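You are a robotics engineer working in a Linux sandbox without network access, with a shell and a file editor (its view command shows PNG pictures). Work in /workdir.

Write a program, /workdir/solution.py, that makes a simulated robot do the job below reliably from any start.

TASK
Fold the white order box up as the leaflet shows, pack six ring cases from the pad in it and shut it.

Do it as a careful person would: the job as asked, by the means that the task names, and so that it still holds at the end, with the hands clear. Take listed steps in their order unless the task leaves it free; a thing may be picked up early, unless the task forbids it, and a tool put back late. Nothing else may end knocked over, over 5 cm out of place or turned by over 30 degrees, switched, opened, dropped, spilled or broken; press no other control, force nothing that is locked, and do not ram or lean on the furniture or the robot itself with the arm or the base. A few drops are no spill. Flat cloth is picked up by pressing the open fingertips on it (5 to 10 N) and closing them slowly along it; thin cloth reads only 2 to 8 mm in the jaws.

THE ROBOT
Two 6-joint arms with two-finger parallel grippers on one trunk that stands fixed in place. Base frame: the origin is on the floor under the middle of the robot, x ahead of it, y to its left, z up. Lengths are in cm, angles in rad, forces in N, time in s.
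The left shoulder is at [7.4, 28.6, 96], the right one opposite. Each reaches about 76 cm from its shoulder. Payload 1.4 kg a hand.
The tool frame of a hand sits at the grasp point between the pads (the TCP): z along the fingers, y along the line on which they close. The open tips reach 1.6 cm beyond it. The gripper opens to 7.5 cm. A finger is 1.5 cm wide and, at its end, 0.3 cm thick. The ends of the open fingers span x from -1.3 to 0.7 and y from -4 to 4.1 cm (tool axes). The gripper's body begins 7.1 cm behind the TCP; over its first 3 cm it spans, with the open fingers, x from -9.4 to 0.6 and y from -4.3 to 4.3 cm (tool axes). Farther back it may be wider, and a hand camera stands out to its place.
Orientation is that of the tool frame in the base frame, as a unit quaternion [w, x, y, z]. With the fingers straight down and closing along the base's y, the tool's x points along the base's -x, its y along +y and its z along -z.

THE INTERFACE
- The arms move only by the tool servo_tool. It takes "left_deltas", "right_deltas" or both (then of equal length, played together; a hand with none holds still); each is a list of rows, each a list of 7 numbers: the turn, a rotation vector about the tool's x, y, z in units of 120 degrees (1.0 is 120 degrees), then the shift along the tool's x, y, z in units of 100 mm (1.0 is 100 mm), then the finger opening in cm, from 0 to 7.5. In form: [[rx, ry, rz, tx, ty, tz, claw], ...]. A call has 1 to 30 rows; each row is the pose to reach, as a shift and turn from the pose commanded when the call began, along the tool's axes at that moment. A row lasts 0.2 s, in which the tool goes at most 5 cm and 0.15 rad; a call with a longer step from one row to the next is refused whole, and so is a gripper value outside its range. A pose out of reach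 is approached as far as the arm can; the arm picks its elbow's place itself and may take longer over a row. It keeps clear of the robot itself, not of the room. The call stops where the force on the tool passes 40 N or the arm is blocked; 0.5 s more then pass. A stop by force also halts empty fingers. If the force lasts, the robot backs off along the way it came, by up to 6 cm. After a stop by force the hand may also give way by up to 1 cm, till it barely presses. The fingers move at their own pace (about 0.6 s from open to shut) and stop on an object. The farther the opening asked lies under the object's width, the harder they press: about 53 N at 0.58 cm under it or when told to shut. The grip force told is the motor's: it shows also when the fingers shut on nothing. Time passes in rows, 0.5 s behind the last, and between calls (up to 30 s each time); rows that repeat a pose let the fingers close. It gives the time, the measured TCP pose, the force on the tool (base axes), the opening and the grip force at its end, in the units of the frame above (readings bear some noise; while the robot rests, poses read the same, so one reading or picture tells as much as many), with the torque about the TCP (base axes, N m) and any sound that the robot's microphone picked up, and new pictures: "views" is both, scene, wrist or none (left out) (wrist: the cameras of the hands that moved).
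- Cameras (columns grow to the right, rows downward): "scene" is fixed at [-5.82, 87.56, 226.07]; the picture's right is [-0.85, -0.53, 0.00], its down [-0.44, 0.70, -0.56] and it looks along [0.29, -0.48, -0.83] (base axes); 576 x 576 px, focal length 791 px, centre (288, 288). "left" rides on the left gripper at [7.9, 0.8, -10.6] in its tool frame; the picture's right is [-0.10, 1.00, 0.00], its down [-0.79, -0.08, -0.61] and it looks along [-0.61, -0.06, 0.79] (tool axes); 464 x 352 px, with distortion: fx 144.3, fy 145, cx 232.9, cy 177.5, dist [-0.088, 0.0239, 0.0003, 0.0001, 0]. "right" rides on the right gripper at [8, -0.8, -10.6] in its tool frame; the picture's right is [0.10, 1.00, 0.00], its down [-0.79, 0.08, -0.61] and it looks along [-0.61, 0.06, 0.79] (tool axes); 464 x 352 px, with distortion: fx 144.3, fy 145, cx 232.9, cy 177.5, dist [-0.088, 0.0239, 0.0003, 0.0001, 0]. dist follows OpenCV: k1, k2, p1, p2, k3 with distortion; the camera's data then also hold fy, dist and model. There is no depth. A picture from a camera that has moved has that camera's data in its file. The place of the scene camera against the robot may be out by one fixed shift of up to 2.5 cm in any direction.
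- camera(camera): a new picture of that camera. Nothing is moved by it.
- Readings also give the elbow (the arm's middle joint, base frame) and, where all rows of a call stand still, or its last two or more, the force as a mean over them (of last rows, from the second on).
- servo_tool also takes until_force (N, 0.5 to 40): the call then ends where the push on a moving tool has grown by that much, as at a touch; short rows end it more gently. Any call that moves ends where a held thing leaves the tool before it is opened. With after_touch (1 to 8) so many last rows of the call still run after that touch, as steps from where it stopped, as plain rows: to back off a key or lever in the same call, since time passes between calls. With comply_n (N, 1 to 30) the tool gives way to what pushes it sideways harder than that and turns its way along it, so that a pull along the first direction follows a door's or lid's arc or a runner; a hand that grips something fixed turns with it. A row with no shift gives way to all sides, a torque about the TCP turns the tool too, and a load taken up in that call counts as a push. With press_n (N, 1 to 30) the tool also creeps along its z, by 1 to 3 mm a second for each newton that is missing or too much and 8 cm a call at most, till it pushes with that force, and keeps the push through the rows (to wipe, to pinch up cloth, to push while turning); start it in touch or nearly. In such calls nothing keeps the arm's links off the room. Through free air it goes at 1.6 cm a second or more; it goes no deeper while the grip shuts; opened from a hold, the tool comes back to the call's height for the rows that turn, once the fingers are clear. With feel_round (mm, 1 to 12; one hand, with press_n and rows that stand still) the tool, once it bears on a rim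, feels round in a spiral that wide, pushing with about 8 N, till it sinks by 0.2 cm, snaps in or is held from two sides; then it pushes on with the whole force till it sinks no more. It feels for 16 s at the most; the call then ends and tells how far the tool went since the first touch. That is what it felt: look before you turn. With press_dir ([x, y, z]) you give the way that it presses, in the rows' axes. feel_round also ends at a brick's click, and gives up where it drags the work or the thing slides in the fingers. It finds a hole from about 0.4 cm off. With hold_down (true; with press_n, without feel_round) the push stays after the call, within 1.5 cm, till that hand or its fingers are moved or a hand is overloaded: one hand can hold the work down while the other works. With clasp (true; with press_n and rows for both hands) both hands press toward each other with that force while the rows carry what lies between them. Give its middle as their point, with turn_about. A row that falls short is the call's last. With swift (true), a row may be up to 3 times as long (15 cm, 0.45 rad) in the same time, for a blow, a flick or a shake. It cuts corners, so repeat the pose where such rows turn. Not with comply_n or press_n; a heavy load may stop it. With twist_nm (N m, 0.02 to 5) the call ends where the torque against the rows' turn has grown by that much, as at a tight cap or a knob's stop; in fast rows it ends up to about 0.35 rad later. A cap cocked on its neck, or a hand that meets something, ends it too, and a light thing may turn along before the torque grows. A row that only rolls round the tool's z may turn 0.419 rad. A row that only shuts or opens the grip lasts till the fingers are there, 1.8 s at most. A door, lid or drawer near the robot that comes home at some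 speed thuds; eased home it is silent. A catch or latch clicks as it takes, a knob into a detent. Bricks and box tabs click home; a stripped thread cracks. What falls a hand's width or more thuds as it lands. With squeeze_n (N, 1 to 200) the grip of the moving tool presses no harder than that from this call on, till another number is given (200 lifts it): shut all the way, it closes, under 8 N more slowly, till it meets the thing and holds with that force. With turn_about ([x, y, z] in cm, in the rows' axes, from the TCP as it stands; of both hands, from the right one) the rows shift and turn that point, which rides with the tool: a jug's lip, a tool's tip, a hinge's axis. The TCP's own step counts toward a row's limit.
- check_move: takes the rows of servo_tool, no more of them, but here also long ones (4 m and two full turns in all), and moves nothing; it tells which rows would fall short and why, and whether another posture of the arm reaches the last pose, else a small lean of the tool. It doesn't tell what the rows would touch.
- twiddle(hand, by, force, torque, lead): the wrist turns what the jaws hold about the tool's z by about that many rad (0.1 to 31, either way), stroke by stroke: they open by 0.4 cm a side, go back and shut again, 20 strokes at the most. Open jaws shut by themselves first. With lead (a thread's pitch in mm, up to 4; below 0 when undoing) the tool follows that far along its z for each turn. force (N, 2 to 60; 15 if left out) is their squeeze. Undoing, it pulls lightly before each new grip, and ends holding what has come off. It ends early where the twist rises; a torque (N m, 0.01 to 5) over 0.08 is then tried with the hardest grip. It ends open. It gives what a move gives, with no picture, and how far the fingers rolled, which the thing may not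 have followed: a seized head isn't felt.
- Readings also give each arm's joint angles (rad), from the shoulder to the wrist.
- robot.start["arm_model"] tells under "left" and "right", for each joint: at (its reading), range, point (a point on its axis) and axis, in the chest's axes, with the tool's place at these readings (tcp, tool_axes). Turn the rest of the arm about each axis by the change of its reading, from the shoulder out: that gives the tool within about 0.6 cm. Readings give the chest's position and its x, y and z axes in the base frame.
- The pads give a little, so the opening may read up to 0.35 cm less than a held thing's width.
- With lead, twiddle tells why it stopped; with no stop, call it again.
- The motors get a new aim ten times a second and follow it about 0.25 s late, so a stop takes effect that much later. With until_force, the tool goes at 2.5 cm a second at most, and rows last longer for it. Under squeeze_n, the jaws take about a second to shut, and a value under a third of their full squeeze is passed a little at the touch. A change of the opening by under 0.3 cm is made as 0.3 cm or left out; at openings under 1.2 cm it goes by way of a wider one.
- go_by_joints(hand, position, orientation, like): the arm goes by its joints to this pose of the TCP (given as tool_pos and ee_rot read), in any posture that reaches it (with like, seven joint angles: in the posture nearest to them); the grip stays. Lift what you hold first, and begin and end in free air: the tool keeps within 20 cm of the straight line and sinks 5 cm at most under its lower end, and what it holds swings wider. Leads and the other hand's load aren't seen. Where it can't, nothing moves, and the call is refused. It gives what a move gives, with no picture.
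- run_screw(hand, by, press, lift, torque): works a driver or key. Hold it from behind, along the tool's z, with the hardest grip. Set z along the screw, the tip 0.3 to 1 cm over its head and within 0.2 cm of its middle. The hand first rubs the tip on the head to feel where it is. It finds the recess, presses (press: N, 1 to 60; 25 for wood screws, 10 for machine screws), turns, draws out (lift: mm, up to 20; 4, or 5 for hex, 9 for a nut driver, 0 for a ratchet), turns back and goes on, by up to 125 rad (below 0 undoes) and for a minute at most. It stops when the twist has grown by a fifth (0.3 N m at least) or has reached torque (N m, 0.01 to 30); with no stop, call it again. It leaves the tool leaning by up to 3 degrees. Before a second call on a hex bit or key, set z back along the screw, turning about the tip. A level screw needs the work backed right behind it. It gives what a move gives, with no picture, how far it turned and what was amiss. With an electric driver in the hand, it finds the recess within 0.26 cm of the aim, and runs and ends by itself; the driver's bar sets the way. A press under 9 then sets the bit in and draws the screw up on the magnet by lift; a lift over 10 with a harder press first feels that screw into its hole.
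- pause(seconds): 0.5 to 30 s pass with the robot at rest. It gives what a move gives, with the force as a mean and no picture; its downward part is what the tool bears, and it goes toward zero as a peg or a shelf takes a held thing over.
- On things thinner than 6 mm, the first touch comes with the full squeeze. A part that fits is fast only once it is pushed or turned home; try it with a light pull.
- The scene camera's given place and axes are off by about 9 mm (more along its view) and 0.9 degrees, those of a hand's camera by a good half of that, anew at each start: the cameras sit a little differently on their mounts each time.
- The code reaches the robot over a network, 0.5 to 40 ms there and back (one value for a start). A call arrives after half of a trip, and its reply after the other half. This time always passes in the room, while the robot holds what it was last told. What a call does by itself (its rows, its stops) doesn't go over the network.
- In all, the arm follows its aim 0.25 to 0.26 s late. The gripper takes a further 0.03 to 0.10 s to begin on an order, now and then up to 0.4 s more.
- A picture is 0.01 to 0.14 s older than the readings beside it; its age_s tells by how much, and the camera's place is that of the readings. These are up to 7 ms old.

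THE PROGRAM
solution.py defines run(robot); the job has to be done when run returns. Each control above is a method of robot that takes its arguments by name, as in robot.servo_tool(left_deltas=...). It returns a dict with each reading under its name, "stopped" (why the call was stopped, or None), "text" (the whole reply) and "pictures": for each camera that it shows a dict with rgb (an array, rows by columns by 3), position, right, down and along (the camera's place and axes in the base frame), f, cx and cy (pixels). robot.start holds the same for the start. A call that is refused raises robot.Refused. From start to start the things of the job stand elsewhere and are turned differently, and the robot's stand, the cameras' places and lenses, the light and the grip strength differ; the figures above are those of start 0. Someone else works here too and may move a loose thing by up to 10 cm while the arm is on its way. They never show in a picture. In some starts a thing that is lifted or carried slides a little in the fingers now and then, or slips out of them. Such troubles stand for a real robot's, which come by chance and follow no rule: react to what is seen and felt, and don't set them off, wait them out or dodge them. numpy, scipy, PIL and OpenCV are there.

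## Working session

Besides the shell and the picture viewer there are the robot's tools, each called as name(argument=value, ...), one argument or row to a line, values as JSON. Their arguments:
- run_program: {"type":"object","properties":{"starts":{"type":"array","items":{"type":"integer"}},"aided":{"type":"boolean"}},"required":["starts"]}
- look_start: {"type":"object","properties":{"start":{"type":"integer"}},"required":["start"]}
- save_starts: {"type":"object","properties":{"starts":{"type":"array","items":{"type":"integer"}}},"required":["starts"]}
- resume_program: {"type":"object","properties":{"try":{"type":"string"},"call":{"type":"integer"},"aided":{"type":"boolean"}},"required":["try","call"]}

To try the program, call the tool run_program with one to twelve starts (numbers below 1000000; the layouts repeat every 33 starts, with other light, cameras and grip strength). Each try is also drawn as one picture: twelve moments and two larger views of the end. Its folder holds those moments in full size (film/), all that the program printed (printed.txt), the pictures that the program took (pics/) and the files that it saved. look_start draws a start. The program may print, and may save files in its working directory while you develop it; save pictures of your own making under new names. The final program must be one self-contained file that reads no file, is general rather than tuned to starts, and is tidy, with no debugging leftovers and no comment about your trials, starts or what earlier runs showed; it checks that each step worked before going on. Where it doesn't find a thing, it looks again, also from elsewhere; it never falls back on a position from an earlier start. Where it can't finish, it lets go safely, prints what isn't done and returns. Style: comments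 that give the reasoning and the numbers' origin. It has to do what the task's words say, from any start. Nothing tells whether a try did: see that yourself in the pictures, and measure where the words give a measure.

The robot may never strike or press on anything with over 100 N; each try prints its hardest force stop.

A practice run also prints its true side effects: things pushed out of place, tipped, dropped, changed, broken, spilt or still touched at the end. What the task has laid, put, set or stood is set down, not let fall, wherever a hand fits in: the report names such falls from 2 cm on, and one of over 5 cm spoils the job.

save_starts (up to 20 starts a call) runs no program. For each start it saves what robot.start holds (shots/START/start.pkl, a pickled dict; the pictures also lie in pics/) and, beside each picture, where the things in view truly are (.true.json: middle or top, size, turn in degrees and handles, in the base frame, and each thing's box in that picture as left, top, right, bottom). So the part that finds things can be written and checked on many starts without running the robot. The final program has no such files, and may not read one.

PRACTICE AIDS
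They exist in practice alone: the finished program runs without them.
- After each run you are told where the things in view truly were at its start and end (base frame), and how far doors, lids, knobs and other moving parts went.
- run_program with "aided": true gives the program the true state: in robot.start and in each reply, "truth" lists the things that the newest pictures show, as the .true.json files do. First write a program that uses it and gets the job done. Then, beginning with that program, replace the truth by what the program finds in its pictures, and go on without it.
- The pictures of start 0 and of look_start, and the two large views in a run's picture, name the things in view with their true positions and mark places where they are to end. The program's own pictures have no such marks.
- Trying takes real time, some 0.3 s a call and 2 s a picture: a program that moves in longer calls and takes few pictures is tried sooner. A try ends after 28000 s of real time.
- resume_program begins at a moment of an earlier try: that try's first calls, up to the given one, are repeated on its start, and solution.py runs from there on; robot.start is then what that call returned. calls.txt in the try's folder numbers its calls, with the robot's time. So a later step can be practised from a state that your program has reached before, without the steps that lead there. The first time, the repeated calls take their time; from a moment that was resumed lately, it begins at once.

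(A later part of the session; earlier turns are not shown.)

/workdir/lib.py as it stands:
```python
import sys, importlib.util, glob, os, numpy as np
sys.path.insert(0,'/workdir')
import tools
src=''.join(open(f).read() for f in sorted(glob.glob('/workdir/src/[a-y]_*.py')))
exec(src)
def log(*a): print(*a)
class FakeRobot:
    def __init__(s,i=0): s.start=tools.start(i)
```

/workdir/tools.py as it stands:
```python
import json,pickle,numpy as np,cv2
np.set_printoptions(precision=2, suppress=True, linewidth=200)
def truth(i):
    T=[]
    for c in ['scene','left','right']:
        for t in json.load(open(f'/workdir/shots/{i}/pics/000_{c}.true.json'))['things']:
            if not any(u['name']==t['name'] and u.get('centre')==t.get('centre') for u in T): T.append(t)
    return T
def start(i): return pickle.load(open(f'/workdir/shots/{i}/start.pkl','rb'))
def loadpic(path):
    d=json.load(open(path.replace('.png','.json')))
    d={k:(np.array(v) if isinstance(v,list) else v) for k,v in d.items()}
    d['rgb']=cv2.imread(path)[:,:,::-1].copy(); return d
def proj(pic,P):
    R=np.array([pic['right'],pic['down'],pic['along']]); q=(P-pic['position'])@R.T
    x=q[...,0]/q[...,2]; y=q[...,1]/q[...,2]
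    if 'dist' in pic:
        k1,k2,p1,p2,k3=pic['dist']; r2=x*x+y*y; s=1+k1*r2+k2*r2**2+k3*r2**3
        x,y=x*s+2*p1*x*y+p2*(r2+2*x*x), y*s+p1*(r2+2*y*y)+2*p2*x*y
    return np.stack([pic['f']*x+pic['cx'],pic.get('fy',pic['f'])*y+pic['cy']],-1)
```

```bash
cd /workdir && ls && wc -l src/*.py dev.py mock.py lib.py data.py
```

```text
__pycache__
coll.py
data.py
dev.py
exp17.py
exp18.py
exp19.py
exp20.py
exp21.py
exp22.py
exp23.py
exp24.py
exp25.py
exp26.py
exp27.py
exp28.py
exp29.py
exp30.py
exp31.py
exp32.py
exp33.py
exp34.py
lib.py
mk.sh
mock.py
old
pics
runs
sheet.py
shots
solution.py
src
src_083
start0
t20.py
t21.py
t22.py
t23.py
t3.py
t30.py
t31.py
t40.py
tmp
tools.py
vis.py
xlib.py
  244 src/a_core.py
   88 src/b_model.py
  132 src/c_vis.py
  169 src/c_wtrack.py
  176 src/d_crease.py
   63 src/e_survey.py
  164 src/f_tray.py
  132 src/g_lid.py
   43 src/h_pack.py
  102 dev.py
   50 mock.py
    8 lib.py
   37 data.py
 1408 total
```

```bash
cd /workdir && cat src/a_core.py src/b_model.py
```

```text
"""Fold the white order box, pack six ring cases in it and shut it.

Lengths are in cm, forces in N and angles in degrees, except joint angles and rotation vectors (rad).
"""
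import re
from itertools import product

import cv2
import numpy as np
from scipy.optimize import least_squares
from scipy.spatial.transform import Rotation

TABLE = 75.0                                    # height of the table's top
UP = np.array([0.0, 0.0, 1.0])
TIP = np.array([-0.3, 0.0, 1.6])                # middle between the fingers' ends, in tool axes
OPEN = 7.5


class Trouble(Exception):
    """A step that did not work and cannot be made good."""


class OutOfReach(Trouble):
    """A pose that the arm cannot take."""


def sin(degrees):
    return np.sin(np.radians(degrees))


def cos(degrees):
    return np.cos(np.radians(degrees))


def unit(v):
    return np.asarray(v, float) / np.linalg.norm(v)


def turn(vector):
    return Rotation.from_rotvec(vector).as_matrix()


def turn_of(R):
    return Rotation.from_matrix(R).as_rotvec()


def yawed(degrees):
    return turn(np.radians(degrees) * UP)


def wrapped(degrees):
    return (degrees + 180) % 360 - 180


def tool_axes(along, closing):
    """Orientation with the fingers pointing `along` and closing as nearly along `closing` as they can."""
    z = unit(along)
    y = unit(closing - z * (z @ closing))
    return np.column_stack([np.cross(y, z), y, z])


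# ---------------------------------------------------------------------------------------------- arms

class Arm:
    """Closed-form model of one arm (lengths from robot.start["arm_model"]) and its calibration.

    A waypoint is an array of the six joint angles, as the motors read them, and the finger opening.
    """
    LOW = np.array([-2.583, -1.536, 0.45, -1.536, 0.035, -2.059])     # the elbow is kept off full stretch
    HIGH = np.array([3.019, 2.059, 3.054, 1.536, 3.107, 2.059])
    STIFFNESS = np.array([7500, 7500, 7500, 1000, 1000, 1000.0])      # N cm per rad, measured by pressing
    UPPER, FORE, BEND = 26.4, 25.23, 0.2402

    def __init__(self, name, start):
        self.name = name
        self.side = 1 if name == 'right' else -1
        self.root = np.array([6.0, -30.0 * self.side, 96.0])
        self.offsets = np.zeros(6)              # true joint angles less the readings
        self.shift = np.zeros(3)                # true place of the arm less the nominal one
        self.mount = np.zeros(6)                # turn and shift of the camera on its mount, in tool axes
        self.read(start)
        self.sent = np.r_[self.q, min(OPEN, self.width)]      # the waypoint that the robot aims at
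        self.lost = False                       # whether a stop has left that aim in doubt

    def read(self, reply):
        self.q = np.delete(reply[self.name + '_joint angles'], 2)     # the third reading is a dummy
        self.width = reply[self.name + '_gripper_width']
        self.grip = reply[self.name + '_grasp_force']
        self.force = np.array(reply[self.name + '_ft_force'])
        w, x, y, z = reply[self.name + '_ee_rot']
        self.reading = np.array(reply[self.name + '_tool_pos']), Rotation.from_quat([x, y, z, w]).as_matrix()

    def forward(self, q):
        """Nominal TCP position, tool axes and Jacobian at joint angles q."""
        azimuth = self.side * q[0]
        out = np.array([np.cos(azimuth), np.sin(azimuth), 0])
        across = np.cross(UP, out)

        def link(angle):
            return out * np.sin(angle) + UP * np.cos(angle)

        shoulder = self.root + 2 * out
        elbow = shoulder + self.UPPER * link(q[1])
        wrist = elbow + self.FORE * link(q[1] + q[2] - self.BEND)
        stem = link(q[1] + q[2] + q[3])
        centre = wrist + 7.4 * stem
        x0 = np.cross(across, stem)
        swing = self.side * (np.pi / 2 - q[4])
        z = stem * np.cos(swing) + across * np.sin(swing)
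        x = x0 * np.cos(self.side * q[5]) + np.cross(z, x0) * np.sin(self.side * q[5])
        p = centre + 4.4 * x + 16.64 * z
        axes = np.array([self.side * UP, across, across, across, self.side * x0, self.side * z])
        points = np.array([self.root, shoulder, elbow, wrist, centre, centre])
        return p, np.column_stack([x, np.cross(z, x), z]), np.c_[np.cross(axes, p - points), axes].T

    def inverse(self, p, R):
        """Nominal joint angles for a TCP pose; NaN where the pose is too far."""
        centre = p - 4.4 * R[:, 0] - 16.64 * R[:, 2] - self.root
        azimuth = np.arctan2(centre[1], centre[0])
        out = np.array([np.cos(azimuth), np.sin(azimuth), 0])
        across = np.cross(UP, out)
        z = R[:, 2]
        pitch = np.arctan2(z @ out, z[2]) % (2 * np.pi)
        stem = out * np.sin(pitch) + UP * np.cos(pitch)
        wrist = centre - 7.4 * stem
        r, h = wrist @ out - 2, wrist[2]
        c = (r * r + h * h - self.UPPER ** 2 - self.FORE ** 2) / (2 * self.UPPER * self.FORE)
        if abs(c) > 1:
            return np.full(6, np.nan)
        fold = np.arccos(c)
        raised = np.arctan2(r, h) - np.arctan2(self.FORE * np.sin(fold), self.UPPER + self.FORE * c)
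        x0 = np.cross(across, stem)
        return np.array([self.side * azimuth, raised, fold + self.BEND, pitch - raised - fold - self.BEND,
                         np.pi / 2 - self.side * np.arcsin(np.clip(z @ across, -1, 1)),
                         self.side * np.arctan2(R[:, 0] @ np.cross(z, x0), R[:, 0] @ x0)])

    def slack(self, waypoint):
        """How far (rad) a waypoint keeps off the joints' limits; below 0 it is out of reach."""
        q = waypoint[:6]
        return -1.0 if np.isnan(q).any() else min((q - self.LOW).min(), (self.HIGH - q).min())

    def tip(self, q=None):
        """True middle between the fingers' ends, and true tool axes."""
        p, R, _ = self.forward((self.q if q is None else q[:6]) + self.offsets)
        return p + self.shift + R @ TIP, R

    def aim(self, tip, R, opening, push=None, at=None):
        """Waypoint that truly puts the fingers' ends at `tip`, pushing with the force `push` at the point `at`.

        The joints are springs, so a force is made by commanding each joint past its place by torque / stiffness.
        """
        p = tip - R @ TIP
        q = self.inverse(p - self.shift, R)
        if push is not None and not np.isnan(q).any():
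            lever = (tip if at is None else at) - p
            q = q + self.forward(q)[2].T @ np.r_[push, np.cross(lever, push)] / self.STIFFNESS
        return np.r_[q - self.offsets, opening]


class Rig:
    """The robot: plays waypoints on one arm or both and keeps the readings."""

    def __init__(self, robot):
        self.robot = robot
        self.left, self.right = self.arms = [Arm(name, robot.start) for name in ('left', 'right')]
        self.reply = robot.start

    def take(self, reply):
        self.reply = reply
        for arm in self.arms:
            arm.read(reply)
        return reply

    @staticmethod
    def rows_between(arm, a, b):
        """Rows needed from waypoint a to b: a row may go 5 cm and 0.15 rad."""
        steps = np.linspace(a[:6], b[:6], 5)
        poses = [arm.forward(q)[:2] for q in steps]
        pace = max(max(np.linalg.norm(p1 - p0) / 4.6, np.linalg.norm(turn_of(R0.T @ R1)) / 0.14)
                   for (p0, R0), (p1, R1) in zip(poses, poses[1:]))
        return max(1, int(np.ceil(4 * pace)))

    @staticmethod
    def rows(arm, way):
        """Waypoints as the robot takes them: turns and shifts from its present aim, in the tool's axes."""
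        p0, R0, _ = arm.forward(arm.sent)
        poses = [arm.forward(w) for w in way]
        return {arm.name + '_deltas': [[*(turn_of(R0.T @ R) / np.radians(120)).tolist(), *(R0.T @ (p - p0) / 10).tolist(),
                                        float(np.clip(w[6], 0, OPEN))] for w, (p, R, _) in zip(way, poses)]}

    def clear(self, arm, way, slack=0.03):
        """Whether an arm can take these waypoints without meeting its limits, the trunk or the other arm."""
        if min(map(arm.slack, way)) < slack:
            return False
        some = list(np.linspace(arm.sent, way[0], 4)[1:-1]) + [way[i] for i in np.linspace(0, len(way) - 1, 12).astype(int)]
        return 'fall short' not in self.robot.check_move(**self.rows(arm, some))['text']

    def steps(self, arm, way):
        return [w for a, b in zip([arm.sent, *way], way) for w in np.linspace(a, b, self.rows_between(arm, a, b) + 1)[1:]]

    def move(self, arm, *way, **options):
        """Take an arm through waypoints. True if it got to the end."""
        if min(map(arm.slack, way)) < -0.03:
            raise OutOfReach(f'the {arm.name} hand cannot reach')
        steps, slides = self.steps(arm, way), 0
        while steps:
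            part, steps = steps[:30], steps[30:]
            reply = self.take(self.robot.servo_tool(**self.rows(arm, part), **options))
            arm.sent = part[-1]
            if reply['stopped'] or 'out of reach' in reply['text']:
                log('   STOP', why(self))
                self.after_stop(arm)
                slides += 1
                if 'left the tool' not in str(reply['stopped']) or slides > 4:
                    return False
                # Card that slides between the fingers ends a call as if it were lost. Here it is meant to slide.
                row = int(re.search(r'stopped in row (\d+)', reply['text'])[1])
                steps = self.steps(arm, part[row - 1:] + steps)
        return True

    def after_stop(self, arm):
        """After a stop both arms aim at about where they are. The other one may have been pressing, and does so again."""
        other = self.left if arm is self.right else self.right
        aim = other.sent
        for each in self.arms:
            each.sent, each.lost = np.r_[each.q, each.sent[6]], True
        if abs(aim - other.sent).max() > 0.05:
            self.take(self.robot.servo_tool(**self.rows(other, self.steps(other, [aim]))))
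            other.sent = aim

    def fly(self, arm, *way):
        """A move that ends in free air. Rows are relative, so an aim that is in doubt is set anew there."""
        self.move(arm, *way)
        if arm.lost or abs(arm.q - way[-1][:6]).max() > 0.05:
            p, R, _ = arm.forward(way[-1])
            x, y, z, w = Rotation.from_matrix(R).as_quat()
            before = arm.q - way[-1][:6]
            self.take(self.robot.go_by_joints(hand=arm.name, position=p.tolist(), orientation=[w, x, y, z],
                                              like=np.insert(way[-1][:6], 2, 0).tolist()))
            log('   resync', arm.name, before.round(3), (arm.q - way[-1][:6]).round(3), self.reply['t'])
            arm.sent, arm.lost = np.r_[way[-1][:6], arm.sent[6]], False

    def picture(self, name):
        return self.robot.camera(camera=name)['pictures'][name]


# ----------------------------------------------------------------------------------------------- box
# Box axes: origin on the table under the middle of the floor panel, Y toward the lid, z up. The left side is at -X.
# The blank's outline and creases were measured in rectified pictures of it.

CARD = 0.3
SIDE_X, EAR_Y, FRONT_Y, TOP_Y, INNER_Y, INNER_END = 10.15, 7.82, -8.16, -13.05, -13.75, -18.55
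BACK_Y, LID_Y, FLAP_Y, FLAP_END, WING_X = 8.16, 12.96, 28.35, 32.35, 9.76
SIDE_WIDTH, WING_WIDTH = 4.93, 4.14


def mirrored(points):
    return [(-x, y) for x, y in points][::-1]


def box_panels():
    """name: (parent, a point of its crease, the crease's axis, outline), all as the blank lies flat."""
    def both(points):
        return points + mirrored(points)

    table = {
        'floor': (None, (0, 0), (1, 0), both([(SIDE_X, FRONT_Y), (SIDE_X, BACK_Y)])),
        'front wall': ('floor', (0, FRONT_Y), (-1, 0), both([(10.3, TOP_Y), (10.3, FRONT_Y)])),
        'wall top': ('front wall', (0, TOP_Y), (-1, 0), both([(9.9, INNER_Y), (9.9, TOP_Y)])),
        'inner wall': ('wall top', (0, INNER_Y), (-1, 0), both(
            [(3.85, INNER_END), (3.95, -18.85), (7.2, -18.85), (7.3, INNER_END), (9.6, INNER_END), (9.9, INNER_Y)])),
        'back wall': ('floor', (0, BACK_Y), (1, 0), both([(10.2, BACK_Y), (10.2, LID_Y)])),
        'lid': ('back wall', (0, LID_Y), (1, 0), both([(WING_X, LID_Y), (WING_X, FLAP_Y)])),
        'lid flap': ('lid', (0, FLAP_Y), (1, 0), both([(9.22, FLAP_Y), (8.1, FLAP_END)])),
    }
    edge = SIDE_X + SIDE_WIDTH
    for hand, s in (('left', -1), ('right', 1)):
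        mine = list if s > 0 else mirrored
        side = hand + ' side'
        table[side] = ('floor', (s * SIDE_X, 0), (0, -s),
                       mine([(SIDE_X, -EAR_Y), (edge, -EAR_Y), (edge, EAR_Y), (SIDE_X, EAR_Y)]))
        table[hand + ' front ear'] = (side, (0, -EAR_Y), (-1, 0), mine(
            [(10.55, -14.0), (13.95, -14.0), (14.9, -12.0), (14.9, -EAR_Y), (10.55, -EAR_Y)]))
        table[hand + ' back ear'] = (side, (0, EAR_Y), (1, 0), mine(
            [(10.55, EAR_Y), (14.9, EAR_Y), (14.9, 11.4), (13.95, 13.35), (10.55, 13.35)]))
        table[hand + ' lid wing'] = ('lid', (s * WING_X, 0), (0, -s), mine(
            [(WING_X, 13.6), (11.2, 14.2), (12.2, 15.3), (13.9, 18.2), (13.9, 26.0), (WING_X, 27.6)]))
    return {name: (parent, np.array([*point, CARD / 2]), np.array([*axis, 0.0]), np.array(outline, float))
            for name, (parent, point, axis, outline) in table.items()}


PANELS = box_panels()


class Box:
    """Where the box is and how far each crease is folded."""

    def __init__(self, x, y, yaw, angles=None):
        self.x, self.y, self.yaw = x, y, yaw
        self.angles = dict.fromkeys(PANELS, 0.0) | (angles or {})

    @property
    def axes(self):
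        return yawed(self.yaw)

    def at(self, X, Y, z=0.0):
        """A point given in box axes, in the base frame."""
        return self.axes @ [X, Y, z] + [self.x, self.y, TABLE]

    def local(self, point):
        return (point - np.array([self.x, self.y, TABLE])) @ self.axes

    def folded(self, angles):
        """The same box with some creases at other angles."""
        return Box(self.x, self.y, self.yaw, self.angles | angles)

    def panel_poses(self):
        """For each panel, the turn and shift that take its flat coordinates to the base frame."""
        poses = {'floor': (self.axes, self.at(0, 0))}
        for name, (parent, point, axis, _) in PANELS.items():
            if parent:
                R, (Rp, tp) = turn(axis * np.radians(self.angles[name])), poses[parent]
                poses[name] = Rp @ R, Rp @ (point - R @ point) + tp
        return poses


def within(outline, xy):
    """Which of the points xy lie inside a polygon."""
    x, y = np.asarray(xy)[:, :1], np.asarray(xy)[:, 1:2]
    a, b = outline, np.roll(outline, -1, 0)
    crossing = (b[:, 0] - a[:, 0]) * (y - a[:, 1]) / (b[:, 1] - a[:, 1] + 1e-12) + a[:, 0]
    return (((a[:, 1] > y) != (b[:, 1] > y)) & (x < crossing)).sum(1) % 2 == 1
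```

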